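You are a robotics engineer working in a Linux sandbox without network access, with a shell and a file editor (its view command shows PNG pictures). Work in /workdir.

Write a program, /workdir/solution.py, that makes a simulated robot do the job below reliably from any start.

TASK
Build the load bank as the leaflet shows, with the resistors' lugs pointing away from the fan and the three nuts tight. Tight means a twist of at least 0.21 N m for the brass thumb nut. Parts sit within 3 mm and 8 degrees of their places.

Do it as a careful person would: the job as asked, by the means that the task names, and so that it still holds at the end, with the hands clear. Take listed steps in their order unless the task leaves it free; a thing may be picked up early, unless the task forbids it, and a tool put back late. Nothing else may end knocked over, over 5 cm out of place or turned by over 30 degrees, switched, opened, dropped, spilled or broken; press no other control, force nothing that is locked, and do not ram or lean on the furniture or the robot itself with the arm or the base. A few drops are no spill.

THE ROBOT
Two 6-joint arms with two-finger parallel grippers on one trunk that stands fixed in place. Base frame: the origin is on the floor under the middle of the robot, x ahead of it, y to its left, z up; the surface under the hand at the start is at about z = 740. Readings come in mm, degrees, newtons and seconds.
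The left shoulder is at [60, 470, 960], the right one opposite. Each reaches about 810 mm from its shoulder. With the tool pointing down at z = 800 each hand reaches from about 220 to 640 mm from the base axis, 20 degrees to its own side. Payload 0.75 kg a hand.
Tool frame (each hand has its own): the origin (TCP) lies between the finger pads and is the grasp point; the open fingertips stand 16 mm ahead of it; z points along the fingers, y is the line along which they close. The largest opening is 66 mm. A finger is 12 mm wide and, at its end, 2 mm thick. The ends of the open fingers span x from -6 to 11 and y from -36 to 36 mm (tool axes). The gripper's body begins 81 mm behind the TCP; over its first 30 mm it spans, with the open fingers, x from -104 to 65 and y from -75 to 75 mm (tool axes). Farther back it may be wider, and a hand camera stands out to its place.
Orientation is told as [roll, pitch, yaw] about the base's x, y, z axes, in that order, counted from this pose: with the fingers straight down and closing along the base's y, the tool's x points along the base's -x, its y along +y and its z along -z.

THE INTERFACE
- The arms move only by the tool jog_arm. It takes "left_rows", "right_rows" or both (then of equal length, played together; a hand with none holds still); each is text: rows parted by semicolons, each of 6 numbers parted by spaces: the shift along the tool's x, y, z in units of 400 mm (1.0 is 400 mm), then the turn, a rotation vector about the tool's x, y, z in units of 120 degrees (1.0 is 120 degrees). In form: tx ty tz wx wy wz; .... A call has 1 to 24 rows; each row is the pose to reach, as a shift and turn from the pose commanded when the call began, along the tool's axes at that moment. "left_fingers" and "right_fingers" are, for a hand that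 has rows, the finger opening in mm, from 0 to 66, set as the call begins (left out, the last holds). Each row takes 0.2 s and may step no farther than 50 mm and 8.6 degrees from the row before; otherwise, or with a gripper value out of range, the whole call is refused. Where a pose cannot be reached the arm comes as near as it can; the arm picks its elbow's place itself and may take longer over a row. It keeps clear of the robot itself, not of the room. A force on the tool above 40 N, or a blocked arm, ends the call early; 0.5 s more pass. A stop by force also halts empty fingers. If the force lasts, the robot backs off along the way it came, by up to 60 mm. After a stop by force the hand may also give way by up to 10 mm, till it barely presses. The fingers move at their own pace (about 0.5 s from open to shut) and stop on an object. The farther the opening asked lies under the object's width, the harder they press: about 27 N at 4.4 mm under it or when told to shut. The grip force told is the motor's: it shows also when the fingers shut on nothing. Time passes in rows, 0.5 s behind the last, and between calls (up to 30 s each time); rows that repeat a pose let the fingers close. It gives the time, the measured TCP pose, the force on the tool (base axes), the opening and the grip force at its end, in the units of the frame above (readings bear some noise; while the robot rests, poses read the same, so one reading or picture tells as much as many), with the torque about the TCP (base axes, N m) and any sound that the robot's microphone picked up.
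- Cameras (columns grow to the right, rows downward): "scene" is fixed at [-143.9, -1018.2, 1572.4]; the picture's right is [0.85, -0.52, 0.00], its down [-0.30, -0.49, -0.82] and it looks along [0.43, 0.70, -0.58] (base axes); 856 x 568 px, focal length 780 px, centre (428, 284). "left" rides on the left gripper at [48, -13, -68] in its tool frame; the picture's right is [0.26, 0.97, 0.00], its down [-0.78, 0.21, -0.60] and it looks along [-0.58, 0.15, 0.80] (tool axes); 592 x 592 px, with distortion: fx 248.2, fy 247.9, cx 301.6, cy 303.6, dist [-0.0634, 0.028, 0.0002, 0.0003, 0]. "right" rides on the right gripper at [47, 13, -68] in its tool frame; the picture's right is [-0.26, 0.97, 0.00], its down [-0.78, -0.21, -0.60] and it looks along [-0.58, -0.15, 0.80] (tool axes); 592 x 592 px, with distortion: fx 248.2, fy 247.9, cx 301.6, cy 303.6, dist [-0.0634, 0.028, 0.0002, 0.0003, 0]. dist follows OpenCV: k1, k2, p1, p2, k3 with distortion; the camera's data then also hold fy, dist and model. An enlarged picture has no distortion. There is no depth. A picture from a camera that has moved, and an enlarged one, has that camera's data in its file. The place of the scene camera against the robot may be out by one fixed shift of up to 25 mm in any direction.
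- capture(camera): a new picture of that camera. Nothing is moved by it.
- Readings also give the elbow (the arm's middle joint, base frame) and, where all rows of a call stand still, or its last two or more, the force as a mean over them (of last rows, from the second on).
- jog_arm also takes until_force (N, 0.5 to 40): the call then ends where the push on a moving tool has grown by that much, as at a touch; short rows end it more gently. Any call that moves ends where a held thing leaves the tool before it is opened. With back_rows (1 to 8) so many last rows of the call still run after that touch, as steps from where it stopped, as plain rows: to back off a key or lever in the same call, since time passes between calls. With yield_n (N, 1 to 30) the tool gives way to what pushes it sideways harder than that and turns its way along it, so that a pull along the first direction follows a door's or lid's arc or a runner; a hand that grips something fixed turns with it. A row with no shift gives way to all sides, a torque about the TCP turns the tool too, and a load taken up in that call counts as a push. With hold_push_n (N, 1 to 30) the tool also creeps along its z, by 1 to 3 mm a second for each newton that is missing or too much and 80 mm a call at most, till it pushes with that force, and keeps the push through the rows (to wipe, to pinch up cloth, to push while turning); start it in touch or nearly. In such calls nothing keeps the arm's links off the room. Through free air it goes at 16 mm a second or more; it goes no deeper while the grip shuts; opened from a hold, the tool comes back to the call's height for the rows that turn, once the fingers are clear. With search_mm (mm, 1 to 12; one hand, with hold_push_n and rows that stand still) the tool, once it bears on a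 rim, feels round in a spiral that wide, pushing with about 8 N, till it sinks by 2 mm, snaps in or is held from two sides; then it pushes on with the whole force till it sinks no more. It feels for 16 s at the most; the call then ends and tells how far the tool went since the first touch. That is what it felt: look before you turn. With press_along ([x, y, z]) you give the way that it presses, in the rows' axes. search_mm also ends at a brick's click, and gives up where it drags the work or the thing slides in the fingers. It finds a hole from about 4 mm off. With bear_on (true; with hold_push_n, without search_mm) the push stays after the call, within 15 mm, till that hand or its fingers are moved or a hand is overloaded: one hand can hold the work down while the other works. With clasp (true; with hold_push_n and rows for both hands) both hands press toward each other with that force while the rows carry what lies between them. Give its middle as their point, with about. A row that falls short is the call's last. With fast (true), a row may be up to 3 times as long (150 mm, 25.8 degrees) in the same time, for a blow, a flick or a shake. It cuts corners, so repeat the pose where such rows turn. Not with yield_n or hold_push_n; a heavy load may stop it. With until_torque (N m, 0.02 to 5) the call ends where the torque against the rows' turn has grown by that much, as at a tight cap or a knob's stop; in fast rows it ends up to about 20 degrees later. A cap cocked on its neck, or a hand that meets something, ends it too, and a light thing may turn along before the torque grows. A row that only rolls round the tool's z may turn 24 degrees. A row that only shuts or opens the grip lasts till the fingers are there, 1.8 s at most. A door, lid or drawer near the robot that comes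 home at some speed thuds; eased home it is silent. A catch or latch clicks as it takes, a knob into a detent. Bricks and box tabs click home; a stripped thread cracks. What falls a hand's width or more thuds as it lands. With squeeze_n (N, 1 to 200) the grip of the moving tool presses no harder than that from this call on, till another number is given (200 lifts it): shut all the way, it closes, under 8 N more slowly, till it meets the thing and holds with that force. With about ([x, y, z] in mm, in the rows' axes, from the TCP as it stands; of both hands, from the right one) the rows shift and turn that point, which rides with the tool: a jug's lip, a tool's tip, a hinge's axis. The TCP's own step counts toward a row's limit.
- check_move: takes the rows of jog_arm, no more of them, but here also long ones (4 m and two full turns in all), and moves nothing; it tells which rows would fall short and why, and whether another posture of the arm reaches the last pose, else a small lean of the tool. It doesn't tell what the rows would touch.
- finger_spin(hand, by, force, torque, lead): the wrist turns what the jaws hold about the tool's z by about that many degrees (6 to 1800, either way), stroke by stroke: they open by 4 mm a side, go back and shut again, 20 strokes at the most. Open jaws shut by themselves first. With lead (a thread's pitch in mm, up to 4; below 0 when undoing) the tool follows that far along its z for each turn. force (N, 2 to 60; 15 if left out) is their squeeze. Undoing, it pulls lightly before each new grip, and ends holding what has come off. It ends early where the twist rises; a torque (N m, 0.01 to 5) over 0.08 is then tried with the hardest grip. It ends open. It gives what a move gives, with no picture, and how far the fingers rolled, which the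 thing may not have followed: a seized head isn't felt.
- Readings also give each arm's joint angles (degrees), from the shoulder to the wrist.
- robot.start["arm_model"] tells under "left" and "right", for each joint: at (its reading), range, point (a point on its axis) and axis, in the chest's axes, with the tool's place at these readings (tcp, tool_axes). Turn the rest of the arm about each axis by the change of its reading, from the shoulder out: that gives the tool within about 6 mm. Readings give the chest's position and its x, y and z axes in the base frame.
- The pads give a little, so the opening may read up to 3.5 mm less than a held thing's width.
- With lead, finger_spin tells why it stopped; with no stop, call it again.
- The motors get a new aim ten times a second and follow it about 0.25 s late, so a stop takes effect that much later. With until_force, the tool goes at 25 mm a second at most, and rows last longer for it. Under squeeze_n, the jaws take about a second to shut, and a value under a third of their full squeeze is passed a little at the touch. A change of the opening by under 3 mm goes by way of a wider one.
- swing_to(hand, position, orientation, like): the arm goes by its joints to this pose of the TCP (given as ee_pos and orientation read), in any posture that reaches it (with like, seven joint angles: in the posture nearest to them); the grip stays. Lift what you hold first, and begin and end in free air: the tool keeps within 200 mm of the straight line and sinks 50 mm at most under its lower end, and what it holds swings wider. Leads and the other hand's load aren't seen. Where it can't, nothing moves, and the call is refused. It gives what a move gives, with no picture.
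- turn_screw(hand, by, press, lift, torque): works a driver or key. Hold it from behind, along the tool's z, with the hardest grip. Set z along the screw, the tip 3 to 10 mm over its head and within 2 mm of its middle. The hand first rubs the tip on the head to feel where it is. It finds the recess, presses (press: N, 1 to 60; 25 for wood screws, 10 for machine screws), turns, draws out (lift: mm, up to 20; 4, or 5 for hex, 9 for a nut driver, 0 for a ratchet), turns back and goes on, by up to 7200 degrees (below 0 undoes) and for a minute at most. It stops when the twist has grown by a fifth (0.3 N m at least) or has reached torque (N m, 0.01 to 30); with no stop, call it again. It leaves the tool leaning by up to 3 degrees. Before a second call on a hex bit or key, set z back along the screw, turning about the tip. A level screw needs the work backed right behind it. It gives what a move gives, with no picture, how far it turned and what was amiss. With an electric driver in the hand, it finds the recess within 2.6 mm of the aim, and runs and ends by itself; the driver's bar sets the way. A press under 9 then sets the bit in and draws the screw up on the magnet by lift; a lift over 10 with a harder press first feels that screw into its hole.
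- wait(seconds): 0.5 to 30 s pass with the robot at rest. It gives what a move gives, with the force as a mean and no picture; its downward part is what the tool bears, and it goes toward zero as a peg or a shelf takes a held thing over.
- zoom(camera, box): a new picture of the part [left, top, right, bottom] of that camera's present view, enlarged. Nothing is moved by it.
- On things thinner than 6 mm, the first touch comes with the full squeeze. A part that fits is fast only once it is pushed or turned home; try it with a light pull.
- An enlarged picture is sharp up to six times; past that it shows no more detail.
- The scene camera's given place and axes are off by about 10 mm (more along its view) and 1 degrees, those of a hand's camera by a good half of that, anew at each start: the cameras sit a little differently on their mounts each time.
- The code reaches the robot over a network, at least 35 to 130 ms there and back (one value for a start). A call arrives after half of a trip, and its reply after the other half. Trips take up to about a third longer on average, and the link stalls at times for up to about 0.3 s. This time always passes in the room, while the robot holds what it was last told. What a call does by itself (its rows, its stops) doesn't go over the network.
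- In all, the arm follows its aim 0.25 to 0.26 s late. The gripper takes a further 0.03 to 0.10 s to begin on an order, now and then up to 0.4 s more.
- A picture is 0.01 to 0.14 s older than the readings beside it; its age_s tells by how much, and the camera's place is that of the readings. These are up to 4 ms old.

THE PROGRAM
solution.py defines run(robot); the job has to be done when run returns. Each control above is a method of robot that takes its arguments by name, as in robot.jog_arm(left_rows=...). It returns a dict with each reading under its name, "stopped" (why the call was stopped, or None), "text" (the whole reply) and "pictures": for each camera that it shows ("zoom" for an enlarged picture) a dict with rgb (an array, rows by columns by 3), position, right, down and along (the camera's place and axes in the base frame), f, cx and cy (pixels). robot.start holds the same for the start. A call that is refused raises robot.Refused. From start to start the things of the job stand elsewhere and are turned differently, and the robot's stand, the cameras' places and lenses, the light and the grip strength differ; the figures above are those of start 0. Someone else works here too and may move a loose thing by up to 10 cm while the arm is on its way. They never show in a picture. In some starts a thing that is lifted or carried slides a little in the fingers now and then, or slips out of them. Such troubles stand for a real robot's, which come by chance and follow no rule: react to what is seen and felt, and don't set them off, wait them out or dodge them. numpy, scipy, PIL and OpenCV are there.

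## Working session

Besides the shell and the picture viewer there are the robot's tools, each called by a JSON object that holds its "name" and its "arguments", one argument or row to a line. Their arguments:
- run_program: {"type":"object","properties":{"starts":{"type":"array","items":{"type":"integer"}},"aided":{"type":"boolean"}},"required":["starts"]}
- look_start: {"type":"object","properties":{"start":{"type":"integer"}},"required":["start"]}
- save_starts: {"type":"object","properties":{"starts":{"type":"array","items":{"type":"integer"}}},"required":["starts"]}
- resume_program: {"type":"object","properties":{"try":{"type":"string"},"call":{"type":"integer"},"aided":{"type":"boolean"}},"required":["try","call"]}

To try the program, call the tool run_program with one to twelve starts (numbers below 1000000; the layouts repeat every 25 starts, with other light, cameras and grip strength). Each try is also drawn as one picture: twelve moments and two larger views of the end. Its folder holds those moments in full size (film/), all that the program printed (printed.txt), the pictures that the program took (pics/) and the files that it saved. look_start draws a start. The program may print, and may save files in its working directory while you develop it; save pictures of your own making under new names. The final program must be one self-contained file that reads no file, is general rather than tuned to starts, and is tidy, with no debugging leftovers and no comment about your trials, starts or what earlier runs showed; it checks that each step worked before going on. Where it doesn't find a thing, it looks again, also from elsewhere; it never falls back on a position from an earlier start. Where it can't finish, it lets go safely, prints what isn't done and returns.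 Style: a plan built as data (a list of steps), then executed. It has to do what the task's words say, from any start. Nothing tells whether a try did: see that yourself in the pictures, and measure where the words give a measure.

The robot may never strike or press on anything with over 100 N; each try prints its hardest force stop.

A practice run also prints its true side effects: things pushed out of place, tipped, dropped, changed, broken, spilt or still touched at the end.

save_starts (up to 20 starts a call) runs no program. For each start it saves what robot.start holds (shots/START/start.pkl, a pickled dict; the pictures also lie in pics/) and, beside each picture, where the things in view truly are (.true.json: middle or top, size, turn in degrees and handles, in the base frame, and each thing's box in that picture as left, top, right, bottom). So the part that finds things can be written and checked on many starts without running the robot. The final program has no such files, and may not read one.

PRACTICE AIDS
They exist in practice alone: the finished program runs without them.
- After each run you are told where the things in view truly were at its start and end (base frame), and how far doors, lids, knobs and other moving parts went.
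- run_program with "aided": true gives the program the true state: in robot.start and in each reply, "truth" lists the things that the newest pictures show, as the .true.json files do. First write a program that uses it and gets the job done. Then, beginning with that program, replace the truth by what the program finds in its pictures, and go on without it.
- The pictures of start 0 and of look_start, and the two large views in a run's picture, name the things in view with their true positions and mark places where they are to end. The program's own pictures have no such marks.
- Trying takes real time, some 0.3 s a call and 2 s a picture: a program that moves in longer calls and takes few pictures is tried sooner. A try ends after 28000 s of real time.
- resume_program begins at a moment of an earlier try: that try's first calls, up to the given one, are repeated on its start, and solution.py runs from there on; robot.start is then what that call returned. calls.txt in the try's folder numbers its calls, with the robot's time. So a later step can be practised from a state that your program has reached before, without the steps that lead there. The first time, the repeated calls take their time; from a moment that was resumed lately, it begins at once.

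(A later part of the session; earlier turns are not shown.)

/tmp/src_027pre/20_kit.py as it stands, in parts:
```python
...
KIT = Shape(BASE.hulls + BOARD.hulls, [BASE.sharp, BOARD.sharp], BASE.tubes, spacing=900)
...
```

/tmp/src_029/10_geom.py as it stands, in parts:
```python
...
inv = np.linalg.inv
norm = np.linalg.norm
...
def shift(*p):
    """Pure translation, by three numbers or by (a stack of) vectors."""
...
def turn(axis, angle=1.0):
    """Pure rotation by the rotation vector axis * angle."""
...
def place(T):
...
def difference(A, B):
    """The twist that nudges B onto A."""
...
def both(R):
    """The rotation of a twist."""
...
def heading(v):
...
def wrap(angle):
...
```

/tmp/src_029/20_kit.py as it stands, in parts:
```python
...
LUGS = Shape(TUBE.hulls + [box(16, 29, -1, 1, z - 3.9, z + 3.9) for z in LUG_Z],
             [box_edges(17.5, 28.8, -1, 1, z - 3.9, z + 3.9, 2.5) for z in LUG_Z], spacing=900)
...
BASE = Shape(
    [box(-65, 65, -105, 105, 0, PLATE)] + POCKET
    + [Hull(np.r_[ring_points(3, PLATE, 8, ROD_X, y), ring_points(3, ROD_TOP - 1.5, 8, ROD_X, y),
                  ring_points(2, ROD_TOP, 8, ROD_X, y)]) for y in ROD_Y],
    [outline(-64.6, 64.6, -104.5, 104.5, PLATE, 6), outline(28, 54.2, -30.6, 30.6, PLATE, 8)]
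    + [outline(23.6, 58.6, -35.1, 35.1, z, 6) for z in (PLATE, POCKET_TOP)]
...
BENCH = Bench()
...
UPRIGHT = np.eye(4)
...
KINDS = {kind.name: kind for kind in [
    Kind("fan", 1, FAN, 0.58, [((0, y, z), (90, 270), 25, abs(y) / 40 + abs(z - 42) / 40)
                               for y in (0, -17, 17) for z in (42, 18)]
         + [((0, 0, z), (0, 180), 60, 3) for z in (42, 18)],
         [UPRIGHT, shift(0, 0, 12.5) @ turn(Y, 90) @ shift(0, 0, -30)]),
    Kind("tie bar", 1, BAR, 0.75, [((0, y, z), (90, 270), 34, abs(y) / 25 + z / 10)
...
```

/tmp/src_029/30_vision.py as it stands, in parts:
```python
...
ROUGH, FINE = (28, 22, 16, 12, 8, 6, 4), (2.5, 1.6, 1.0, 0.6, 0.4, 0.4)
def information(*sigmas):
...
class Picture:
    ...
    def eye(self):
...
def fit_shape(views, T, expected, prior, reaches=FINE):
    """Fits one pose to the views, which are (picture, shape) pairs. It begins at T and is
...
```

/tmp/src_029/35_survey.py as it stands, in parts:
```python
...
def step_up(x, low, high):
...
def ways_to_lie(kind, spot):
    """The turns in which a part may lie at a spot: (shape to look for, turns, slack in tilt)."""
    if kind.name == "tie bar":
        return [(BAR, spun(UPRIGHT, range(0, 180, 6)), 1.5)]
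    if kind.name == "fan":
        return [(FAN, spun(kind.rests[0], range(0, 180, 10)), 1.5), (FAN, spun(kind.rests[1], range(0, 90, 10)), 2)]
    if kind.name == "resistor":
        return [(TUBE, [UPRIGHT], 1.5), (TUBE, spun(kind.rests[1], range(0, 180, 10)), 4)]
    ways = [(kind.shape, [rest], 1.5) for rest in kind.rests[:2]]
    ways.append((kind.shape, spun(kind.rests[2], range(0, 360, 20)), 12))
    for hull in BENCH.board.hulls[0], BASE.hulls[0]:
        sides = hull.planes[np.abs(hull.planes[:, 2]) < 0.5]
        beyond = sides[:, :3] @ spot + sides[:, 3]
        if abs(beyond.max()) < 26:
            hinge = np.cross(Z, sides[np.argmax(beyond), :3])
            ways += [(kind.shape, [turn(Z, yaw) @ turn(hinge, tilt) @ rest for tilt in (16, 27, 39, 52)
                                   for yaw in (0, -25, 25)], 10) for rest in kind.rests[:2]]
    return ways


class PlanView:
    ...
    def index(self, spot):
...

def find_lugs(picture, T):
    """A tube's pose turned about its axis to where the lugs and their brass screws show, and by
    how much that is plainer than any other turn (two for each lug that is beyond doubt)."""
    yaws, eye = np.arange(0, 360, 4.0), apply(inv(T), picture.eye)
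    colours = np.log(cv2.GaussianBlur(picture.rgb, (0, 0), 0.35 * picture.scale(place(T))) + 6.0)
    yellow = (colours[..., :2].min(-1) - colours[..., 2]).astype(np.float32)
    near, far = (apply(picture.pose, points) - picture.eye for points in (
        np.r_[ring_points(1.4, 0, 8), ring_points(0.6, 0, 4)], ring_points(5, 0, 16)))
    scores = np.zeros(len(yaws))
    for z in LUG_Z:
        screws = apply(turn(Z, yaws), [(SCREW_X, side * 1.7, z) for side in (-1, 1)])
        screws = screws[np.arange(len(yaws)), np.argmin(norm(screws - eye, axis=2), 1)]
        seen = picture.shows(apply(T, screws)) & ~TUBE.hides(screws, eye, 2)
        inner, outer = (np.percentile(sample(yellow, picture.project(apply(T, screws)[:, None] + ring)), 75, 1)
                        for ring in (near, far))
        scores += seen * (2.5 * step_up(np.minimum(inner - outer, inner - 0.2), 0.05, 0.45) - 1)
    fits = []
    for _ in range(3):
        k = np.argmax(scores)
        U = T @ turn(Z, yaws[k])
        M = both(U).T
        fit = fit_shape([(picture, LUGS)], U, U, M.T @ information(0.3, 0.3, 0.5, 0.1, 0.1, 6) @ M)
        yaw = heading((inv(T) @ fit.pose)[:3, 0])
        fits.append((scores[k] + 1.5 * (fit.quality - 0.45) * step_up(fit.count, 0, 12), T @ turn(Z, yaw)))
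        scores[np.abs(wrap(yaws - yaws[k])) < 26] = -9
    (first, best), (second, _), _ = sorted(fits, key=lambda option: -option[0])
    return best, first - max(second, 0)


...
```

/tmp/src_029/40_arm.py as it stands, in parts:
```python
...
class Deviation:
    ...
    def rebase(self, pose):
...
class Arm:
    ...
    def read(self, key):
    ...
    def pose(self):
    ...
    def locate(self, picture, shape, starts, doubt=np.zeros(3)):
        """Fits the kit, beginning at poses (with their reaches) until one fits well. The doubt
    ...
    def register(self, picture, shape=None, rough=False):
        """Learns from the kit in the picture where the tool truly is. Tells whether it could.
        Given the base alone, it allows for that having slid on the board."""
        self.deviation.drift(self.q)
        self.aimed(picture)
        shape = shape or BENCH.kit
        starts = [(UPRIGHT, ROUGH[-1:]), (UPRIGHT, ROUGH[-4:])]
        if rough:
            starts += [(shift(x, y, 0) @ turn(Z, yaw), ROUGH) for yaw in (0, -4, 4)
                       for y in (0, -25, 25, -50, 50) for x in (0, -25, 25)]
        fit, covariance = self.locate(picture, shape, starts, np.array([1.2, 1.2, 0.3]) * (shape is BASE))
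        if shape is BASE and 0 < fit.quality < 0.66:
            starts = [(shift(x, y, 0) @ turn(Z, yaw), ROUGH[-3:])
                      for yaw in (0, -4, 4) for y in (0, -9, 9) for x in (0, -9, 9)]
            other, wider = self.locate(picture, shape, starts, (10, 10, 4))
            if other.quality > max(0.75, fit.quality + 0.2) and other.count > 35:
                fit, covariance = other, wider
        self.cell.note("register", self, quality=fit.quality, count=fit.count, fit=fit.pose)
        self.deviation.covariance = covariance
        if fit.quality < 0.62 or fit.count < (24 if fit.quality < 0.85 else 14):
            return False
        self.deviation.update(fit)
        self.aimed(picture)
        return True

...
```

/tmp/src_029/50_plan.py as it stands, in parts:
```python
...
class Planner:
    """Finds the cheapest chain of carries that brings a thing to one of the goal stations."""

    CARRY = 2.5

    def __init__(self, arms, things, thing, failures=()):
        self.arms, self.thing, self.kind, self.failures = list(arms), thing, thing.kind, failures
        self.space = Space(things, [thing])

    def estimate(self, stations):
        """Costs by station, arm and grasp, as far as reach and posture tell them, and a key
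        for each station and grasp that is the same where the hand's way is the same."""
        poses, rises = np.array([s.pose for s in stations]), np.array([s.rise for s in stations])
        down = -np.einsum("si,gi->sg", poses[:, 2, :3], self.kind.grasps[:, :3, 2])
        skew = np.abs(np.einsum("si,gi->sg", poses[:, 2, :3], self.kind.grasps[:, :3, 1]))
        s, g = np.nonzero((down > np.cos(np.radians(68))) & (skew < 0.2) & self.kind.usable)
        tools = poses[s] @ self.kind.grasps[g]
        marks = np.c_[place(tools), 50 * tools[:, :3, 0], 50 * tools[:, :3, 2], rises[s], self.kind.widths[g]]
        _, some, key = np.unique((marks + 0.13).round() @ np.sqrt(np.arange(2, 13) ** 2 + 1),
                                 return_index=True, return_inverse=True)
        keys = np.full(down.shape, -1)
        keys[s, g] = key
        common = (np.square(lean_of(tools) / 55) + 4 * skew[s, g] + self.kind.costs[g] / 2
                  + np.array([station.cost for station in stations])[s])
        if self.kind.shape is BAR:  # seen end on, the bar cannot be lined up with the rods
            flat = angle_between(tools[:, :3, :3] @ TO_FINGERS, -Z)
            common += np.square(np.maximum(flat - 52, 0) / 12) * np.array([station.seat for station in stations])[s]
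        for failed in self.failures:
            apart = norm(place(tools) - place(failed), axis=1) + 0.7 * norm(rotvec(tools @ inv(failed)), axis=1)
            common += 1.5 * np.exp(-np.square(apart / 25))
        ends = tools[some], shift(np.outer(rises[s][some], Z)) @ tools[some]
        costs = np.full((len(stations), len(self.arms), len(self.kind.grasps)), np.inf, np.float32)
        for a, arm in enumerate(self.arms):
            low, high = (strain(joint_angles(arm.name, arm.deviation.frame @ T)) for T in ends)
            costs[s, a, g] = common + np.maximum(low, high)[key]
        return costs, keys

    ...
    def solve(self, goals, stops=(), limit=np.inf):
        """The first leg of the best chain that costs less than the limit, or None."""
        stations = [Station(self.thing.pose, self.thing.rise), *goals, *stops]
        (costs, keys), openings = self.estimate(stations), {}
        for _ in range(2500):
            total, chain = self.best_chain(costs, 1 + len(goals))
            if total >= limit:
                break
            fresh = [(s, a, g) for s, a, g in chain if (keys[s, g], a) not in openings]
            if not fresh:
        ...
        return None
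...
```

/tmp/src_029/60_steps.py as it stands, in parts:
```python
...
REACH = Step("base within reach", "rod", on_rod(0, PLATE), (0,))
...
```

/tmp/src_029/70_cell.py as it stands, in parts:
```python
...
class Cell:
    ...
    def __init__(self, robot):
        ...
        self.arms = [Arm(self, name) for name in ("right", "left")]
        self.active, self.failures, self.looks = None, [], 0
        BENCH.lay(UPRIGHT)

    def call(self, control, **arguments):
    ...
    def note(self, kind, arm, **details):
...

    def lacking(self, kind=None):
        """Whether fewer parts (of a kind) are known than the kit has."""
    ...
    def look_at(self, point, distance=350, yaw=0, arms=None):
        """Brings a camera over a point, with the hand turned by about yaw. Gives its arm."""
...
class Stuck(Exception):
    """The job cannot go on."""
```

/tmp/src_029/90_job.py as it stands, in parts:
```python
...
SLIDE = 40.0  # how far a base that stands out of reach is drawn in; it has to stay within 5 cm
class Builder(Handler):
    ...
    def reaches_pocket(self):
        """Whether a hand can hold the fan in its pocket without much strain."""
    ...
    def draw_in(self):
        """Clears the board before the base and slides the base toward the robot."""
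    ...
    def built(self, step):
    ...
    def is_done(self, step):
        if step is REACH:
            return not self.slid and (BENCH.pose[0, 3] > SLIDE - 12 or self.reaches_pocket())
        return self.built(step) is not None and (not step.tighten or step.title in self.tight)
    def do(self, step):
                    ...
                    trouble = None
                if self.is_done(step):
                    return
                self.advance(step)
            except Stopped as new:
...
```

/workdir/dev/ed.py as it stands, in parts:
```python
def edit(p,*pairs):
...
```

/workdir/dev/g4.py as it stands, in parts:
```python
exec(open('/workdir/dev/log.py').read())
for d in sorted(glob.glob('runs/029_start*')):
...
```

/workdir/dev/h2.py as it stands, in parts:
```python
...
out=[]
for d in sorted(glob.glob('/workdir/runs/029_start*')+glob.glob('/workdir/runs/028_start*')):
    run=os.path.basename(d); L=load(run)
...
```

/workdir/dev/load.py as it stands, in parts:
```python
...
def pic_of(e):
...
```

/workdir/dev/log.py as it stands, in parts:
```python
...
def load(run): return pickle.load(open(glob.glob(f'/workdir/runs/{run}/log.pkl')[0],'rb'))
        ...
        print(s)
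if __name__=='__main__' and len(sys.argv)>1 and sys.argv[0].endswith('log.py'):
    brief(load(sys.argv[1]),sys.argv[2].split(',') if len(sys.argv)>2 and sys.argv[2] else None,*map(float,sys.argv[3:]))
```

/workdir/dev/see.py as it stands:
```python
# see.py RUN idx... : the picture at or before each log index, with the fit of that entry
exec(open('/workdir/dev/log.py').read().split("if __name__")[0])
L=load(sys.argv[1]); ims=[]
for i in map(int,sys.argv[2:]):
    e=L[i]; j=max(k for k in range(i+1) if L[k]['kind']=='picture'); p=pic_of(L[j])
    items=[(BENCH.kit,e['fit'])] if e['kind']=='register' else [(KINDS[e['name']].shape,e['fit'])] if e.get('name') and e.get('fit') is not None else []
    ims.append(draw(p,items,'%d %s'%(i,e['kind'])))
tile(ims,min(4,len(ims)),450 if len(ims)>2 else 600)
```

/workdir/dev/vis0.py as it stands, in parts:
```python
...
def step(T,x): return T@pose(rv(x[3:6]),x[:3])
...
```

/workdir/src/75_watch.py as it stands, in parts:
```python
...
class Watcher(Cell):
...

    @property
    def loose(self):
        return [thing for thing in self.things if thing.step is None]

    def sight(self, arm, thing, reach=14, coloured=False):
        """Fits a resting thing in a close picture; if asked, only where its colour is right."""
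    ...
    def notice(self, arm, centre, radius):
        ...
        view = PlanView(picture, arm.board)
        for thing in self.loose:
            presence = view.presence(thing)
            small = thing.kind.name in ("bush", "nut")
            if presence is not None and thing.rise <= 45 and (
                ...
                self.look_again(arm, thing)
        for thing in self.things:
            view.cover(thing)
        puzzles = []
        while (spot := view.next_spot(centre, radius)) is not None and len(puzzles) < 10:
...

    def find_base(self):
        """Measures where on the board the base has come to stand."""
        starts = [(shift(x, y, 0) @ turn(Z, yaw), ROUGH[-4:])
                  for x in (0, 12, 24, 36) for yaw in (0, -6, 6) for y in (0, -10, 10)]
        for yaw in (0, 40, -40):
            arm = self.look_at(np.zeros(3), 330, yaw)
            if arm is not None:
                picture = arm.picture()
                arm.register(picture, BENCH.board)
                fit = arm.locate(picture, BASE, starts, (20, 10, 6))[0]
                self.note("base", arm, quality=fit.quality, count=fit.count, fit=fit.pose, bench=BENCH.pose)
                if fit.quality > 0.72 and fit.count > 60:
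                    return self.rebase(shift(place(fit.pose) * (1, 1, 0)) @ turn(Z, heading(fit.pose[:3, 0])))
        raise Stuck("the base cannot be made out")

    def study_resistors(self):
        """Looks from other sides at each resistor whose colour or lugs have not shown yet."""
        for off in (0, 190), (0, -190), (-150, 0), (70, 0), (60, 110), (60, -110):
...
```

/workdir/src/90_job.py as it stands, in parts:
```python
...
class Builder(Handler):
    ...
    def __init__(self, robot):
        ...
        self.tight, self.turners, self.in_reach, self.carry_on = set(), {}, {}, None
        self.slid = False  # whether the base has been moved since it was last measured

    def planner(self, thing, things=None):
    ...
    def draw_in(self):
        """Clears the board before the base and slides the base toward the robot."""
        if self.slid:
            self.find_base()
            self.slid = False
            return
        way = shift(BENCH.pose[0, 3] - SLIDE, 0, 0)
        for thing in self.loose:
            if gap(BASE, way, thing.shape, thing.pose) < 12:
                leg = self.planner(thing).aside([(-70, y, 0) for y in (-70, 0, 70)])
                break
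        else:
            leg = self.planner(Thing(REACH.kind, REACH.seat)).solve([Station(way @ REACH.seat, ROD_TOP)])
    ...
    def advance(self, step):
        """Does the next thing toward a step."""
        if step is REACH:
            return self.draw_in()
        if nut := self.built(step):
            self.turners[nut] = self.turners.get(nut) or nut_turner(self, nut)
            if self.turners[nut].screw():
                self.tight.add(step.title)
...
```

```bash
cd /workdir; cat dev/ed.py; python3 - <<'E'
exec(open('/workdir/dev/ed.py').read())
edit('35_survey.py',
("def find_lugs(picture, T):", '''def fit_lugs(picture, T, reaches=FINE):
    """The fit of a tube's lugs, for which the tube may only turn about its axis."""
    M = both(T).T
    fit = fit_shape([(picture, LUGS)], T, T, M.T @ information(0.3, 0.3, 0.5, 0.1, 0.1, 6) @ M, reaches)
    fit.pose = T @ turn(Z, heading((inv(T) @ fit.pose)[:3, 0]))
    return fit


def find_lugs(picture, T):'''),
(("        U = T @ turn(Z, yaws[k])\n","        scores[np.abs(wrap(yaws"), '''        fit = fit_lugs(picture, T @ turn(Z, yaws[k]))
        fits.append((scores[k] + 1.5 * (fit.quality - 0.45) * step_up(fit.count, 0, 12), fit.pose))
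'''),
("    return best, first - max(second, 0)\n", '''    # A lug's two faces and its screw are easily taken for each other, so each turn nearby is tried.
    fit = max((fit_lugs(picture, best @ turn(Z, yaw), FINE[-3:]) for yaw in range(-12, 13, 2)),
              key=lambda fit: fit.quality)
    return (fit.pose, first - max(second, 0)) if fit.quality > 0.5 and fit.count > 12 else (best, 0.0)
'''))
E
sed -n '/^def fit_lugs/,/^def tube_redness/p' src/35_survey.py
```

```text
def edit(p,*pairs):
    p='/workdir/src/'+p; s=open(p).read()
    for a,b in pairs:
        if isinstance(a,tuple):
            i=s.index(a[0]); j=s.index(a[1],i) if a[1] else len(s); s=s[:i]+b+s[j:]
        else:
            assert s.count(a)==1,(p,a,s.count(a)); s=s.replace(a,b)
    open(p,'w').write(s)
def fit_lugs(picture, T, reaches=FINE):
    """The fit of a tube's lugs, for which the tube may only turn about its axis."""
    M = both(T).T
    fit = fit_shape([(picture, LUGS)], T, T, M.T @ information(0.3, 0.3, 0.5, 0.1, 0.1, 6) @ M, reaches)
    fit.pose = T @ turn(Z, heading((inv(T) @ fit.pose)[:3, 0]))
    return fit


def find_lugs(picture, T):
    """A tube's pose turned about its axis to where the lugs and their brass screws show, and by
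    how much that is plainer than any other turn (two for each lug that is beyond doubt)."""
    yaws, eye = np.arange(0, 360, 4.0), apply(inv(T), picture.eye)
    colours = np.log(cv2.GaussianBlur(picture.rgb, (0, 0), 0.35 * picture.scale(place(T))) + 6.0)
    yellow = (colours[..., :2].min(-1) - colours[..., 2]).astype(np.float32)
    near, far = (apply(picture.pose, points) - picture.eye for points in (
        np.r_[ring_points(1.4, 0, 8), ring_points(0.6, 0, 4)], ring_points(5, 0, 16)))
    scores = np.zeros(len(yaws))
    for z in LUG_Z:
        screws = apply(turn(Z, yaws), [(SCREW_X, side * 1.7, z) for side in (-1, 1)])
        screws = screws[np.arange(len(yaws)), np.argmin(norm(screws - eye, axis=2), 1)]
        seen = picture.shows(apply(T, screws)) & ~TUBE.hides(screws, eye, 2)
        inner, outer = (np.percentile(sample(yellow, picture.project(apply(T, screws)[:, None] + ring)), 75, 1)
                        for ring in (near, far))
        scores += seen * (2.5 * step_up(np.minimum(inner - outer, inner - 0.2), 0.05, 0.45) - 1)
    fits = []
    for _ in range(3):
        k = np.argmax(scores)
        fit = fit_lugs(picture, T @ turn(Z, yaws[k]))
        fits.append((scores[k] + 1.5 * (fit.quality - 0.45) * step_up(fit.count, 0, 12), fit.pose))
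        scores[np.abs(wrap(yaws - yaws[k])) < 26] = -9
    (first, best), (second, _), _ = sorted(fits, key=lambda option: -option[0])
    # A lug's two faces and its screw are easily taken for each other, so each turn nearby is tried.
    fit = max((fit_lugs(picture, best @ turn(Z, yaw), FINE[-3:]) for yaw in range(-12, 13, 2)),
              key=lambda fit: fit.quality)
    return (fit.pose, first - max(second, 0)) if fit.quality > 0.5 and fit.count > 12 else (best, 0.0)


def tube_redness(picture, T):
```

```bash
cd /workdir; cat > dev/h6.py <<'E'
exec(open('/workdir/dev/log.py').read().split("if __name__")[0])
import os
new=find_lugs
s=open('/tmp/src_029/35_survey.py').read(); s=s[s.index('def find_lugs'):s.index('def tube_redness')].replace('def find_lugs','def old'); exec(s)
res={}
for d in sorted(glob.glob('/workdir/runs/029_start*')+glob.glob('/workdir/runs/028_start*')):
    L=load(os.path.basename(d))
    for i,e in enumerate(L):
        if e.get('name')=='resistor' and (e['kind']=='spot' or e['kind']=='sight' and e['quality']>0.4 and 'resistor' not in e['tag']):
            j=max(k for k in range(i+1) if L[k]['kind']=='picture'); p=pic_of(L[j])
            a=old(p,e['fit'])[1]>0.5; b=new(p,e['fit'])[1]>0.5
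            res.setdefault(e['kind'],[]).append((a,b))
for k,v in res.items(): print(k,len(v),np.sum(v,0))
E
time python3 dev/h6.py
```

```text
spot 72 [57 55]
sight 29 [14 13]
real	0m15.039s
user	0m14.540s
sys	0m0.681s
```

```bash
cd /workdir; python3 - <<'E'
exec(open('/workdir/dev/ed.py').read())
edit('70_cell.py',
("        self.active, self.failures, self.looks = None, [], 0\n",
 "        self.active, self.failures, self.looks = None, [], 0\n        self.slid = False  # whether the base may have moved on the board since it was last measured\n"),
("        for thing in self.things:\n            thing.pose = inv(pose) @ thing.pose\n",
 "        for thing in self.loose:\n            thing.pose = inv(pose) @ thing.pose\n"),
("    def lacking(self, kind=None):", '''    @property
    def loose(self):
        return [thing for thing in self.things if thing.step is None]

    def lacking(self, kind=None):'''))
edit('75_watch.py',
('''    @property
    def loose(self):
        return [thing for thing in self.things if thing.step is None]

''',''),
(("    def find_base(self):","    def study_resistors"), '''    def find_base(self):
        """Measures where on the board the base has come to stand. Tells whether it could."""
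        starts = [(shift(x, y, 0) @ turn(Z, yaw), ROUGH[-4:])
                  for x in (0, -12, 12, 24, 36) for yaw in (0, -6, 6) for y in (0, -10, 10)]
        for yaw in (0, 40, -40):
            arm = self.look_at(np.zeros(3), 330, yaw)
            if arm is not None:
                picture = arm.picture()
                on_board = arm.register(picture, BENCH.board)
                fit = arm.locate(picture, BASE, starts, (20, 10, 6))[0]
                self.note("base", arm, quality=fit.quality, count=fit.count, fit=fit.pose, on_board=on_board)
                if on_board and fit.quality > 0.68 and fit.count > 60:
                    self.rebase(shift(place(fit.pose) * (1, 1, 0)) @ turn(Z, heading(fit.pose[:3, 0])))
                    return True
        return False

'''))
edit('40_arm.py',
("        Given the base alone, it allows for that having slid on the board.\"\"\"",
 "        Given the base or the board alone, it allows for the one having slid on the other.\"\"\""),
("        fit, covariance = self.locate(picture, shape, starts, np.array([1.2, 1.2, 0.3]) * (shape is BASE))\n",
 "        doubt = {BASE: (1.2, 1.2, 0.3), BENCH.board: (5, 1, 2)}.get(shape, (0, 0, 0))\n        fit, covariance = self.locate(picture, shape, starts, doubt)\n"))
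edit('50_plan.py',
("            costs[s, a, g] = common + np.maximum(low, high)[key]\n",
 "            costs[s, a, g] = common + np.maximum(low, high)[key]\n"),
("        (costs, keys), openings = self.estimate(stations), {}\n",
 "        (costs, keys), openings = self.estimate(stations), {}\n        costs[0, [arm is not arm.cell.active for arm in self.arms]] += self.CHANGE\n"),
("    CARRY = 2.5\n", "    CARRY, CHANGE = 2.5, 0.3  # what it costs to carry once more, and to begin with the other arm\n"))
edit('90_job.py',
("        self.slid = False  # whether the base has been moved since it was last measured\n",""),
('''        if self.slid:
            self.find_base()
            self.slid = False
            return
        way''','''        way'''),
('''        if step is REACH:
            return self.draw_in()
        if nut := self.built(step):
''','''        if nut := self.built(step):
            self.slid = True
'''),
('''            return
        for thing in self.loose:
            if thing.kind is step.kind and step.is_met_by''','''            return
        if self.slid:
            if not self.find_base() and step is REACH:
                raise Stuck("the base cannot be made out")
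            self.slid = False
            return
        if step is REACH:
            return self.draw_in()
        for thing in self.loose:
            if thing.kind is step.kind and step.is_met_by'''))
E
grep -n "class Shape" -A28 src/10_geom.py | head -50; grep -n "__eq__\|__hash__" src/*.py; cat dev/a19.py | head -40
python3 - <<'E'
exec(open('/workdir/dev/log.py').read().split("if __name__")[0])
import os
# how often KIT registrations fail, by start
for d in sorted(glob.glob('/workdir/runs/029_start*')):
    L=load(os.path.basename(d)); r=[e for e in L if e['kind']=='register']
    bad=[(int(e['t']),round(e['quality'],2),int(e['count'])) for e in r if e['quality']<0.66 and e['count']>24]
    print(d[-2:],len(r),len(bad),bad[:6])
E
```

```text
181:class Shape:
182-    """A rigid thing: convex solids, sharp edges, and tubes (x, y, r, z0, z1, samples) whose
183-    outline depends on where they are seen from."""
184-
185-    def __init__(self, hulls, edges=(), tubes=(), spacing=6.0):
186-        self.hulls, self.tubes = list(hulls), tubes
187-        self.sharp = np.concatenate(edges) if len(edges) else np.zeros((0, 9))
188-        self.corners = np.concatenate([h.corners for h in self.hulls])
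189-        self.low, self.high = self.corners.min(0), self.corners.max(0)
190-        self.middle = (self.low + self.high) / 2
191-        self.radius = norm(self.corners - self.middle, axis=1).max()
192-        self.points = np.concatenate([self.skin(h, spacing) for h in self.hulls])
193-
194-    @staticmethod
195-    def skin(hull, spacing):
196-        """The corners, and points spread over the surface."""
197-        axes = [np.linspace(a, b, int(np.ceil((b - a) / spacing)) + 1)
198-                for a, b in zip(hull.low, hull.high)]
199-        grid = np.stack(np.meshgrid(*axes), -1).reshape(-1, 3)
200-        depth = hull.distance(grid)
201-        return np.r_[hull.corners, grid[(depth < 0.01) & (depth > -0.6 * spacing)]]
202-
203-    def at(self, T):
204-        """The same solids and sharp edges, brought to a pose."""
205-        return Shape([Hull(apply(T, h.corners)) for h in self.hulls], [moved(T, self.sharp)], spacing=900)
206-
207-    def distance(self, points):
208-        return np.min([h.distance(points) for h in self.hulls], axis=0)
209-
import os
exec(open('/workdir/dev/replay.py').read()); exec(open('/workdir/dev/truthmap.py').read())
c=Mock('008_start0'); arms=[c.arms['right'],c.arms['left']]
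for st in map(int,sys.argv[1:]):
    B,things=things_from(truth_of(st)); print('start',st,B,len(things))
    for a in arms: a.deviation=Deviation(a.name,shift(B))
    for step in STEPS:
        if os.environ.get("ONLY") and not step.title.startswith(os.environ["ONLY"]):
            x=[x for x in things if x.kind is step.kind and x.step is None and (step.kind.name!="bush" or (x.pose[2,2]>0)==(step.seat[2,2]>0))]
            if x: x[0].pose=step.seat; x[0].step=step
            continue
        out=''; t=time.time()
        cand=[x for x in things if x.kind is step.kind and x.step is None and (step.kind.name!='bush' or (x.pose[2,2]>0)==(step.seat[2,2]>0))]
        for n in range(4):
            legs=[l for l in(Planner(arms,things,x).plan(step.goals()) for x in cand) if l]
            if not legs: out+=' NONE'; break
            l=min(legs,key=lambda l:l.cost); cand=[l.thing]; T=l.station.pose@l.grasp; P=l.thing.pose@l.grasp
            el=[l.arm.joints(x)[2] for x in (P,up(l.thing.rise,P),T,up(l.station.rise,T))]
            out+=' | %s c%.1f lean%.0f/%.0f el%.0f,%.0f,%.0f,%.0f %s'%(l.arm.name[0],l.cost,lean_of(P),lean_of(T),*el,'drop%.0f'%(l.station.pose-step.seat)[2,3] if l.station.seat else place(l.station.pose)[:2].round())
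            l.thing.pose=l.station.pose
            if l.station.seat: l.thing.pose=step.seat; l.thing.step=step; break
        print(' ',step.title[:22].ljust(22),'%4.1fs'%(time.time()-t),out)
40 95 0 []
42 113 0 []
44 92 0 []
45 135 0 []
47 122 10 [(1516, np.float64(0.55), 42), (1538, np.float64(0.57), 43), (1586, np.float64(0.56), 42), (1615, np.float64(0.56), 44), (1643, np.float64(0.58), 45), (1700, np.float64(0.63), 51)]
59 101 0 []
62 92 0 []
73 127 0 []
75 163 0 []
78 90 0 []
81 105 0 []
83 100 1 [(568, np.float64(0.42), 29)]
```

```bash
cd /workdir; python3 - <<'E'
exec(open('/workdir/dev/ed.py').read())
edit('75_watch.py',
('come to stand. Tells whether it could."""','come to stand."""'),
('''                    self.rebase(shift(place(fit.pose) * (1, 1, 0)) @ turn(Z, heading(fit.pose[:3, 0])))
                    return True
        return False
''','''                    self.rebase(shift(place(fit.pose) * (1, 1, 0)) @ turn(Z, heading(fit.pose[:3, 0])))
                    break
        self.slid = False
'''))
edit('40_arm.py',
("        self.deviation.covariance = covariance\n        if fit.quality",
 "        self.deviation.covariance = covariance\n        self.cell.slid |= shape is BENCH.kit and not rough and fit.quality < 0.64 and fit.count > 32\n        if fit.quality"))
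edit('90_job.py',
('''        if self.slid:
            if not self.find_base() and step is REACH:
                raise Stuck("the base cannot be made out")
            self.slid = False
            return
''',''),
("            return not self.slid and (BENCH.pose[0, 3] > SLIDE - 12 or self.reaches_pocket())",
 "            return BENCH.pose[0, 3] > SLIDE - 12 or self.reaches_pocket()"),
("                if self.is_done(step):\n                    return\n                self.advance",
 "                if self.slid and self.built(step) is None:\n                    self.find_base()\n                if self.is_done(step):\n                    return\n                self.advance"))
E
cat > dev/h7.py <<'E'
# base against board, in single pictures
exec(open('/workdir/dev/log.py').read().split("if __name__")[0])
for run,t0,t1 in [('029_start75',684,1400),('029_start47',1140,2000),('029_start45',0,440)]:
    L=load(run); n=0
    for i,e in enumerate(L):
        if e['kind']=='leg': things=e['things']
        if e['kind']=='register' and t0<e['t']<t1 and L[i-1]['kind']=='picture' and L[i-1]['data'].get('dist') is not None:
            p=pic_of(L[i-1]); 
            if p.eye[2]<290 or norm(p.eye[:2])>150: continue
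            if e['t']>100: p.blockers+=[(KINDS[k].shape,T,1.5 if b else 4) for k,T,b in things if b]
            a=fit_shape([(p,BENCH.board)],UPRIGHT,UPRIGHT,information(6,3,2,0.4,0.4,2),ROUGH[-4:]+FINE)
            p.pose=inv(a.pose)@p.pose
            b=fit_shape([(p,BASE)],UPRIGHT,UPRIGHT,information(20,10,1,0.2,0.2,6),ROUGH[-4:]+FINE)
            print(run[-2:],i,p.eye.round(),'board q%.2f n%d'%(a.quality,a.count),'base q%.2f n%d'%(b.quality,b.count),difference(b.pose,UPRIGHT).round(1)); n+=1
            if n>7: break
E
python3 dev/h7.py
```

```text
75 804 [-87.  -0. 327.] board q0.98 n62 base q0.75 n128 [-0.2 -0.1  0.1  0.2  0.2  0.1]
75 811 [-69. -44. 330.] board q0.96 n68 base q0.76 n149 [-0.   0.2 -0.1  0.   0.2  0.1]
75 818 [-29.   5. 337.] board q0.96 n78 base q0.74 n126 [ 0.   0.3 -0.5  0.1 -0.3  0.1]
75 825 [-82.  -1. 313.] board q0.98 n58 base q0.71 n117 [ 0.  -0.   0.2  0.2  0.3  0.1]
75 847 [-96. -86. 318.] board q0.94 n67 base q0.80 n113 [-0.   0.4  0.2  0.   0.  -0. ]
75 891 [-117.   -2.  346.] board q0.97 n85 base q0.79 n112 [-0.1  0.4 -0.  -0.1 -0.1 -0. ]
75 943 [-52. -90. 333.] board q1.00 n60 base q0.82 n165 [ 0.2  0.9 -0.2 -0.1  0.  -0.1]
75 951 [-102.   51.  314.] board q0.97 n63 base q0.76 n140 [ 0.1 -0.1 -0.2  0.1  0.1  0. ]
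45 69 [-88.  -0. 349.] board q0.94 n81 base q0.85 n211 [ 0.   0.5 -0.2  0.   0.1  0.1]
45 123 [-20. -91. 342.] board q0.95 n35 base q0.84 n113 [ 0.2  0.4 -0.4  0.2  0.  -0. ]
45 127 [-78.  90. 325.] board q1.00 n32 base q0.92 n104 [ 0.2  0.7 -0.8  0.  -0.   0.1]
45 344 [-86.  -0. 348.] board q0.97 n83 base q0.79 n163 [-0.2  0.3 -0.  -0.   0.1  0.1]
45 366 [-20. -90. 341.] board q1.00 n36 base q0.84 n240 [-0.1  0.6  0.4  0.  -0.  -0.1]
45 370 [-79.  91. 326.] board q1.00 n32 base q0.86 n247 [ 0.2  0.3 -0.3  0.  -0.   0.1]
```

```bash
cd /workdir; python3 dev/log.py 029_start73 "leg,hold,led in,inspect,event,descend" 455 765 | cut -c1-120; python3 dev/h1.py 029_start73:621 029_start73:629 029_start73:636 029_start73:743 029_start73:750 029_start73:757 029_start73:857 029_start73:864
```

```text
## green resistor on the left rod
529 458 r inspect quality=0.79 count=114.23 miss=[1.85 0.07 0.7 ]
## brown resistor on the middle rod
531 458 r leg resistor c0.7 [-182. -255.   -1.][30. 30.] seat
551 472 r hold q0.83 12.7 -1.3 6.2 1.3 9.2 -0.5
557 481 r hold q0.65 -11.9 1.1 -5.4 -0.2 -8.5 -1.2
567 489 r hold q0.72 2.3 1.1 1.3 -0.9 1.7 0.1
573 490 r hold q0.76 -2.0 1.3 -1.2 -1.0 -1.5 -0.0
581 494 r hold q0.72 -0.0 0.0 -0.1 -0.1 -0.0 0.2
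585 495 r hold q0.75 0.0 0.4 -0.1 -0.3 -0.0 0.0
586 495 r led in beside=2.13 depth=8.93 turned=1.77
588 498 r descend 0.9 -0.2 2.4 0.3 -0.0 0.1 F[ 8. 10.  1.]
590 500 r descend -0.1 0.2 -1.4 0.1 0.0 -0.1 F[2. 2. 4.]
592 502 r descend -0.9 0.5 -1.7 -0.2 0.2 0.0 F[2. 2. 4.]
597 506 r descend 2.2 1.0 9.1 0.3 -0.9 0.4 F[-3. -2. 10.]
599 506 r hold q0.76 0.4 2.1 0.2 -1.5 0.2 -0.1
607 513 r descend 3.9 2.0 8.9 0.5 -1.1 0.2 F[ 7.  8. 12.]
609 513 r hold q0.75 0.1 0.8 -0.2 -0.9 -0.2 0.5
615 518 r descend 2.8 1.7 9.1 0.2 -1.1 0.5 F[ 2.  1. 11.]
617 518 r hold q0.76 0.3 1.4 -0.3 -1.6 0.3 0.9
630 528 r inspect quality=0.85 count=127.21 miss=[8.23 7.51 1.31]
637 538 r inspect quality=0.69 count=134.01 miss=[6.44 7.56 1.91]
638 538 r leg resistor c0.7 [-31.   5.  28.][30. 30.] seat
657 560 r hold q0.68 7.1 0.5 4.8 -1.0 5.5 1.4
663 562 r hold q0.71 4.7 0.5 1.4 -0.6 3.2 0.4
668 564 r hold q0.70 -3.8 1.3 -1.5 -1.1 -2.7 0.3
674 566 r hold q0.71 -0.1 0.3 0.0 -0.2 -0.1 0.0
681 571 r hold q0.70 7.7 -0.0 2.6 -0.1 5.3 0.1
687 572 r hold q0.57 -8.5 0.8 -3.2 -0.4 -6.0 -0.4
699 581 r hold q0.68 0.5 0.7 0.3 -0.6 0.5 0.1
703 582 r hold q0.69 0.1 0.8 -0.1 -0.5 0.1 -0.3
704 582 r led in beside=2.32 depth=8.14 turned=1.5
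706 584 r descend -0.3 -0.2 0.8 0.1 0.0 -0.2 F[16. 15. -1.]
708 586 r descend -0.2 -1.5 -2.2 0.1 0.2 -0.1 F[3. 3. 3.]
710 589 r descend 0.2 0.1 -2.7 0.0 0.0 -0.1 F[3. 2. 3.]
712 590 r descend 3.0 2.1 9.2 0.5 -1.2 0.0 F[ 6.  6. 12.]
714 590 r hold q0.79 -5.9 -0.1 -2.8 0.2 -4.6 -0.4
722 597 r descend 1.8 1.5 9.3 0.5 -0.7 -0.1 F[13. 14. -0.]
724 597 r hold q0.73 1.8 0.3 1.0 -0.2 1.3 -0.1
732 604 r descend 1.4 0.7 9.1 0.5 -0.7 0.2 F[-12. -11.   8.]
734 604 r hold q0.71 -1.5 0.4 -0.8 -0.1 -1.2 -0.3
744 612 r inspect quality=0.84 count=126.48 miss=[7.49 6.96 0.86]
751 618 r inspect quality=0.68 count=129.02 miss=[3.73 6.11 2.13]
758 620 r inspect quality=0.63 count=120.83 miss=[3.32 7.72 2.19]
759 620 r leg resistor c0.8 [-27.   3.  26.][31. 30.] seat
777 642 r hold q0.72 4.6 1.1 2.0 -1.1 3.0 0.6
783 644 r hold q0.74 1.7 1.9 0.4 -1.3 1.2 -0.0
793 650 r hold q0.75 -1.4 1.8 -0.9 -1.4 -1.0 0.2
799 652 r hold q0.74 -0.9 1.2 -0.7 -0.9 -0.7 -0.0
808 658 r hold q0.76 -0.4 -0.3 -0.1 0.2 -0.3 0.0
812 659 r hold q0.76 1.2 0.7 0.5 -0.4 0.8 -0.3
813 659 r led in beside=1.33 depth=7.35 turned=1.11
815 662 r descend -0.1 0.2 -0.2 -0.1 0.1 -0.2 F[2. 2. 5.]
817 664 r descend 0.3 -1.2 -1.5 -0.2 0.1 -0.5 F[2. 2. 4.]
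819 666 r descend 1.3 -1.0 -2.0 -0.4 0.3 -0.2 F[ 1. -0.  3.]
823 669 r descend 3.7 1.7 9.4 0.4 -1.1 0.2 F[ 5.  4. 10.]
825 669 r hold q0.79 -2.5 0.9 -1.4 -0.4 -2.2 -0.5
833 676 r descend 2.7 0.3 9.6 0.3 -0.8 -0.2 F[13. 12.  1.]
835 676 r hold q0.77 0.3 0.4 -0.0 -0.7 0.2 0.8
843 683 r descend 2.9 0.0 10.0 0.4 -0.8 0.4 F[ 1. -0. 11.]
845 683 r hold q0.79 0.2 0.0 0.1 -0.1 0.1 0.1
858 694 r inspect quality=0.83 count=160.96 miss=[6.62 7.99 0.69]
865 704 r inspect quality=0.69 count=133.11 miss=[5.88 7.01 0.31]
866 704 r leg resistor c0.7 [-30.   5.  28.][30. 30.] seat
883 728 r hold q0.80 -0.1 0.5 -0.1 -1.2 -0.3 1.4
889 730 r hold q0.80 -0.2 -0.0 -0.1 -0.0 -0.1 0.1
897 736 r hold q0.79 0.1 0.0 0.1 -0.1 0.1 0.2
901 737 r hold q0.78 -0.0 -0.1 0.0 -0.0 0.0 0.2
902 737 r led in beside=1.81 depth=8.45 turned=1.23
904 739 r descend 1.0 0.2 -1.7 -0.1 -0.0 0.0 F[2. 2. 4.]
906 742 r descend -0.5 -1.0 -1.1 0.0 0.1 -0.4 F[2. 2. 4.]
908 744 r descend -1.0 1.2 -2.0 -0.2 0.3 -0.3 F[2. 2. 4.]
914 749 r descend 0.8 -0.1 1.6 0.1 -0.2 0.1 F[4. 5. 7.]
916 749 r hold q0.74 -3.0 0.5 -2.2 -0.5 -2.4 0.2
923 755 r inspect quality=0.89 count=118.8 miss=[2.08 0.18 1.67]
930 761 r inspect quality=0.71 count=126.39 miss=[0.92 1.13 0.45]
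## black resistor on the right rod
932 761 l leg resistor c4.8 [143. 122.   1.][45. 45.][-122.57  -38.15    0.  ]Traceback (most recent call last):
  File "/workdir/dev/h1.py", line 6, in <module>
    e=L[i]; j=max(k for k in range(i+1) if L[k]['kind']=='picture'); p=pic_of(L[j]); T=e['fit']
                                                                                       ~^^^^^^^
KeyError: 'fit'
```

```bash
cd /workdir; python3 dev/see.py 029_start73 551 557 585 599 657 681 687 714
```

```text
(no output)
```

View /workdir/pics/m.png

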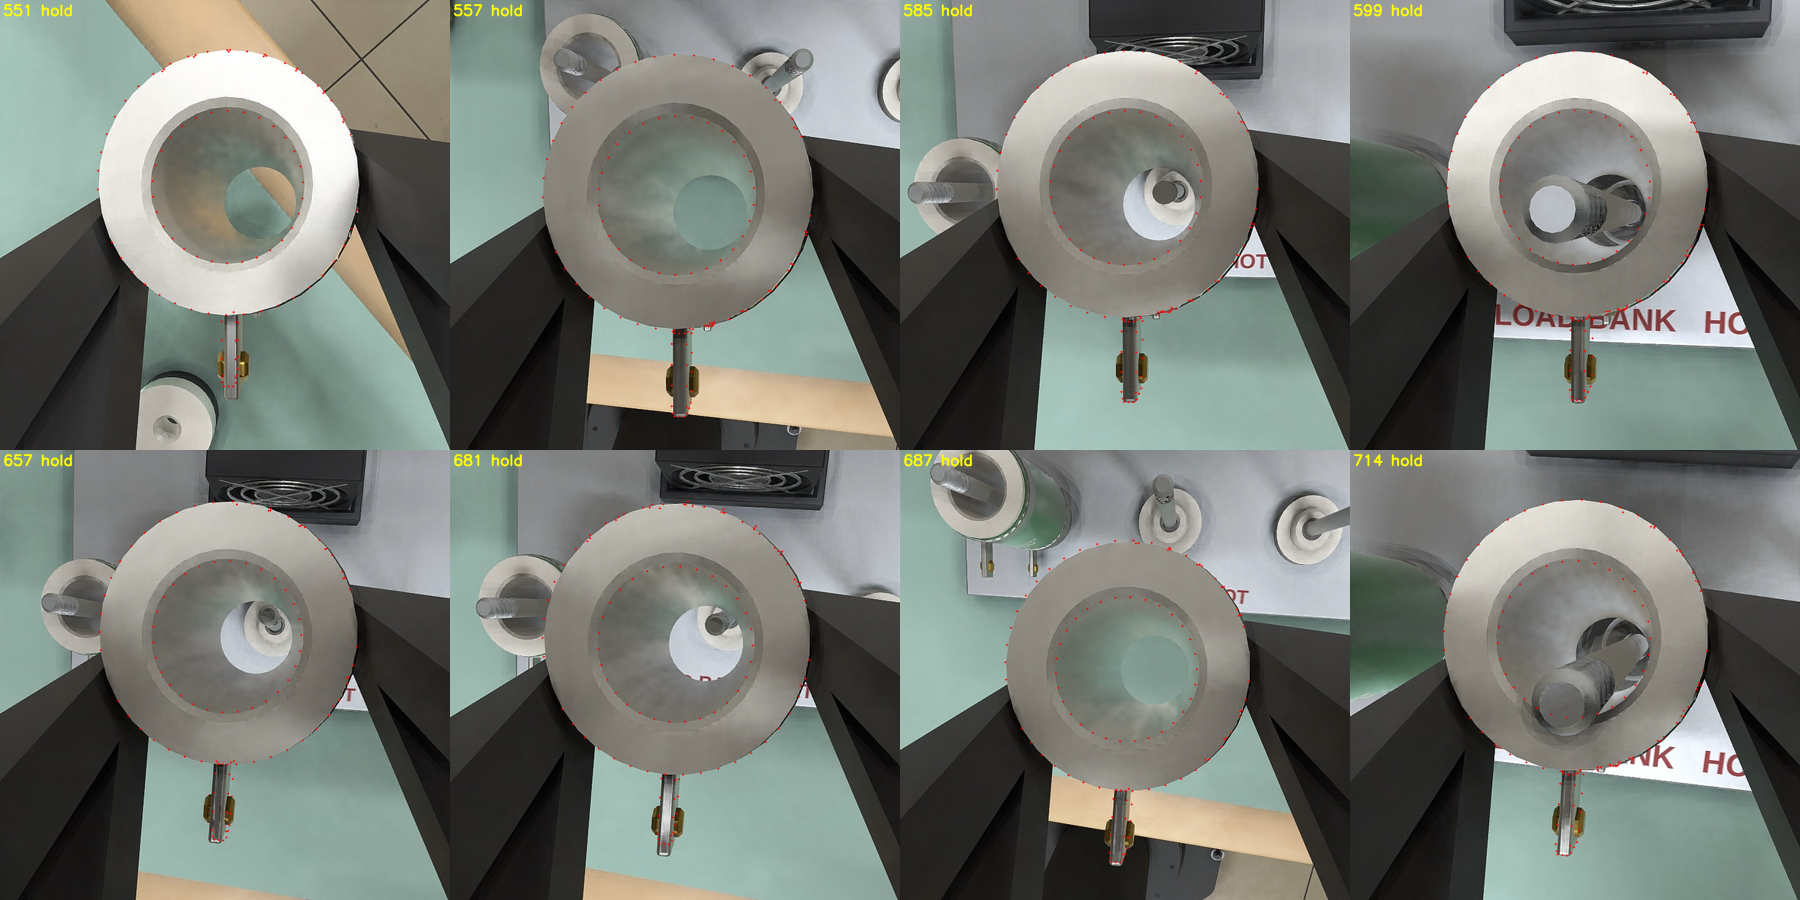

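```bash
cd /workdir; sed -n 100,227p src/10_geom.py
```

```text
def swing(a, b):
    """The shortest rotation that takes direction a to direction b."""
    return turn(unit(np.cross(a, b)), angle_between(a, b))


def heading(v):
    return np.degrees(np.arctan2(v[..., 1], v[..., 0]))


def wrap(angle):
    return (angle + 180) % 360 - 180


class Hull:
    """A convex solid, kept as its corners and its faces' planes."""

    def __init__(self, corners):
        self.corners = np.asarray(corners, float)
        self.planes = np.unique(ConvexHull(self.corners).equations.round(5), axis=0)
        self.low, self.high = self.corners.min(0), self.corners.max(0)

    def distance(self, points):
        """Distance of the points from the solid (a lower bound; negative inside)."""
        return (points @ self.planes[:, :3].T + self.planes[:, 3]).max(-1)

    def hides(self, points, eye, grow):
        """Whether the solid, grown a little, lies between each point and the eye."""
        a = points @ self.planes[:, :3].T + self.planes[:, 3] - grow
        b = self.planes[:, :3] @ eye + self.planes[:, 3] - grow
        t = a / np.where(np.abs(a - b) < 1e-9, 1e-9, a - b)
        enter = np.where(a > 0, np.where(b > 0, 2, t), 0).max(-1)
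        leave = np.where((a <= 0) & (b > 0), t, 1).min(-1)
        return enter < leave


def box(x0, x1, y0, y1, z0, z1):
    return Hull(list(itertools.product((x0, x1), (y0, y1), (z0, z1))))


def ring_points(r, z, n, x=0.0, y=0.0):
    t = np.arange(n) * 2 * np.pi / n
    return np.c_[x + r * np.cos(t), y + r * np.sin(t), np.full(n, float(z))]


def drum(r, z0, z1, x=0.0, y=0.0, sides=16):
    return Hull(np.r_[ring_points(r, z0, sides, x, y), ring_points(r, z1, sides, x, y)])


# An edge sample is a row: point (3), tangent (3), direction of the brighter side (3, or 0).

def line(a, b, n, bright=(0, 0, 0)):
    a, b = np.asarray(a, float), np.asarray(b, float)
    t = (np.arange(n) + 0.5) / n
    return np.c_[a + np.outer(t, b - a), np.tile(unit(b - a), (n, 1)), np.tile(bright, (n, 1))]


def rim(r, z, n, bright=0, x=0.0, y=0.0):
    """A circle about z; bright is -1 where its inside is the brighter side, 1 for the outside."""
    out = ring_points(1, 0, n)
    return np.c_[ring_points(r, z, n, x, y), np.cross(Z, out), bright * out]


def outline(x0, x1, y0, y1, z, spacing):
    c = np.array([(x0, y0, z), (x1, y0, z), (x1, y1, z), (x0, y1, z)], float)
    return np.concatenate([line(a, b, max(3, int(norm(b - a) / spacing)))
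                           for a, b in zip(c, np.roll(c, -1, 0))])


def box_edges(x0, x1, y0, y1, z0, z1, spacing):
    posts = [line((x, y, z0), (x, y, z1), max(2, int((z1 - z0) / spacing)))
             for x in (x0, x1) for y in (y0, y1)]
    return np.concatenate(posts + [outline(x0, x1, y0, y1, z, spacing) for z in (z0, z1)])


def moved(T, edges):
    R = T[:3, :3].T
    return np.c_[apply(T, edges[:, :3]), edges[:, 3:6] @ R, edges[:, 6:9] @ R]


class Shape:
    """A rigid thing: convex solids, sharp edges, and tubes (x, y, r, z0, z1, samples) whose
    outline depends on where they are seen from."""

    def __init__(self, hulls, edges=(), tubes=(), spacing=6.0):
        self.hulls, self.tubes = list(hulls), tubes
        self.sharp = np.concatenate(edges) if len(edges) else np.zeros((0, 9))
        self.corners = np.concatenate([h.corners for h in self.hulls])
        self.low, self.high = self.corners.min(0), self.corners.max(0)
        self.middle = (self.low + self.high) / 2
        self.radius = norm(self.corners - self.middle, axis=1).max()
        self.points = np.concatenate([self.skin(h, spacing) for h in self.hulls])

    @staticmethod
    def skin(hull, spacing):
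        """The corners, and points spread over the surface."""
        axes = [np.linspace(a, b, int(np.ceil((b - a) / spacing)) + 1)
                for a, b in zip(hull.low, hull.high)]
        grid = np.stack(np.meshgrid(*axes), -1).reshape(-1, 3)
        depth = hull.distance(grid)
        return np.r_[hull.corners, grid[(depth < 0.01) & (depth > -0.6 * spacing)]]

    def at(self, T):
        """The same solids and sharp edges, brought to a pose."""
        return Shape([Hull(apply(T, h.corners)) for h in self.hulls], [moved(T, self.sharp)], spacing=900)

    def distance(self, points):
        return np.min([h.distance(points) for h in self.hulls], axis=0)

    def hides(self, points, eye, grow):
        return np.any([h.hides(points, eye, grow) for h in self.hulls], axis=0)

    def edges(self, eye):
        """The edge samples that show from the eye (in the shape's own frame)."""
        found = [self.sharp]
        for x, y, r, z0, z1, n in self.tubes:
            away = eye[:2] - (x, y)
            if norm(away) > 1.2 * r:
                for side in (-1, 1):
                    a = np.arctan2(away[1], away[0]) + side * np.arccos(r / norm(away))
                    px, py = x + r * np.cos(a), y + r * np.sin(a)
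                    found.append(line((px, py, z0), (px, py, z1), n))
        edges = np.concatenate(found)
        points = edges[:, :3].copy()
        for end in (self.low[2], self.high[2]):  # the mouth of a bore shows with its end face
            points[np.abs(points[:, 2] - end) < 1.4, 2] = end
        return edges[~self.hides(points, eye, -0.25)]
```

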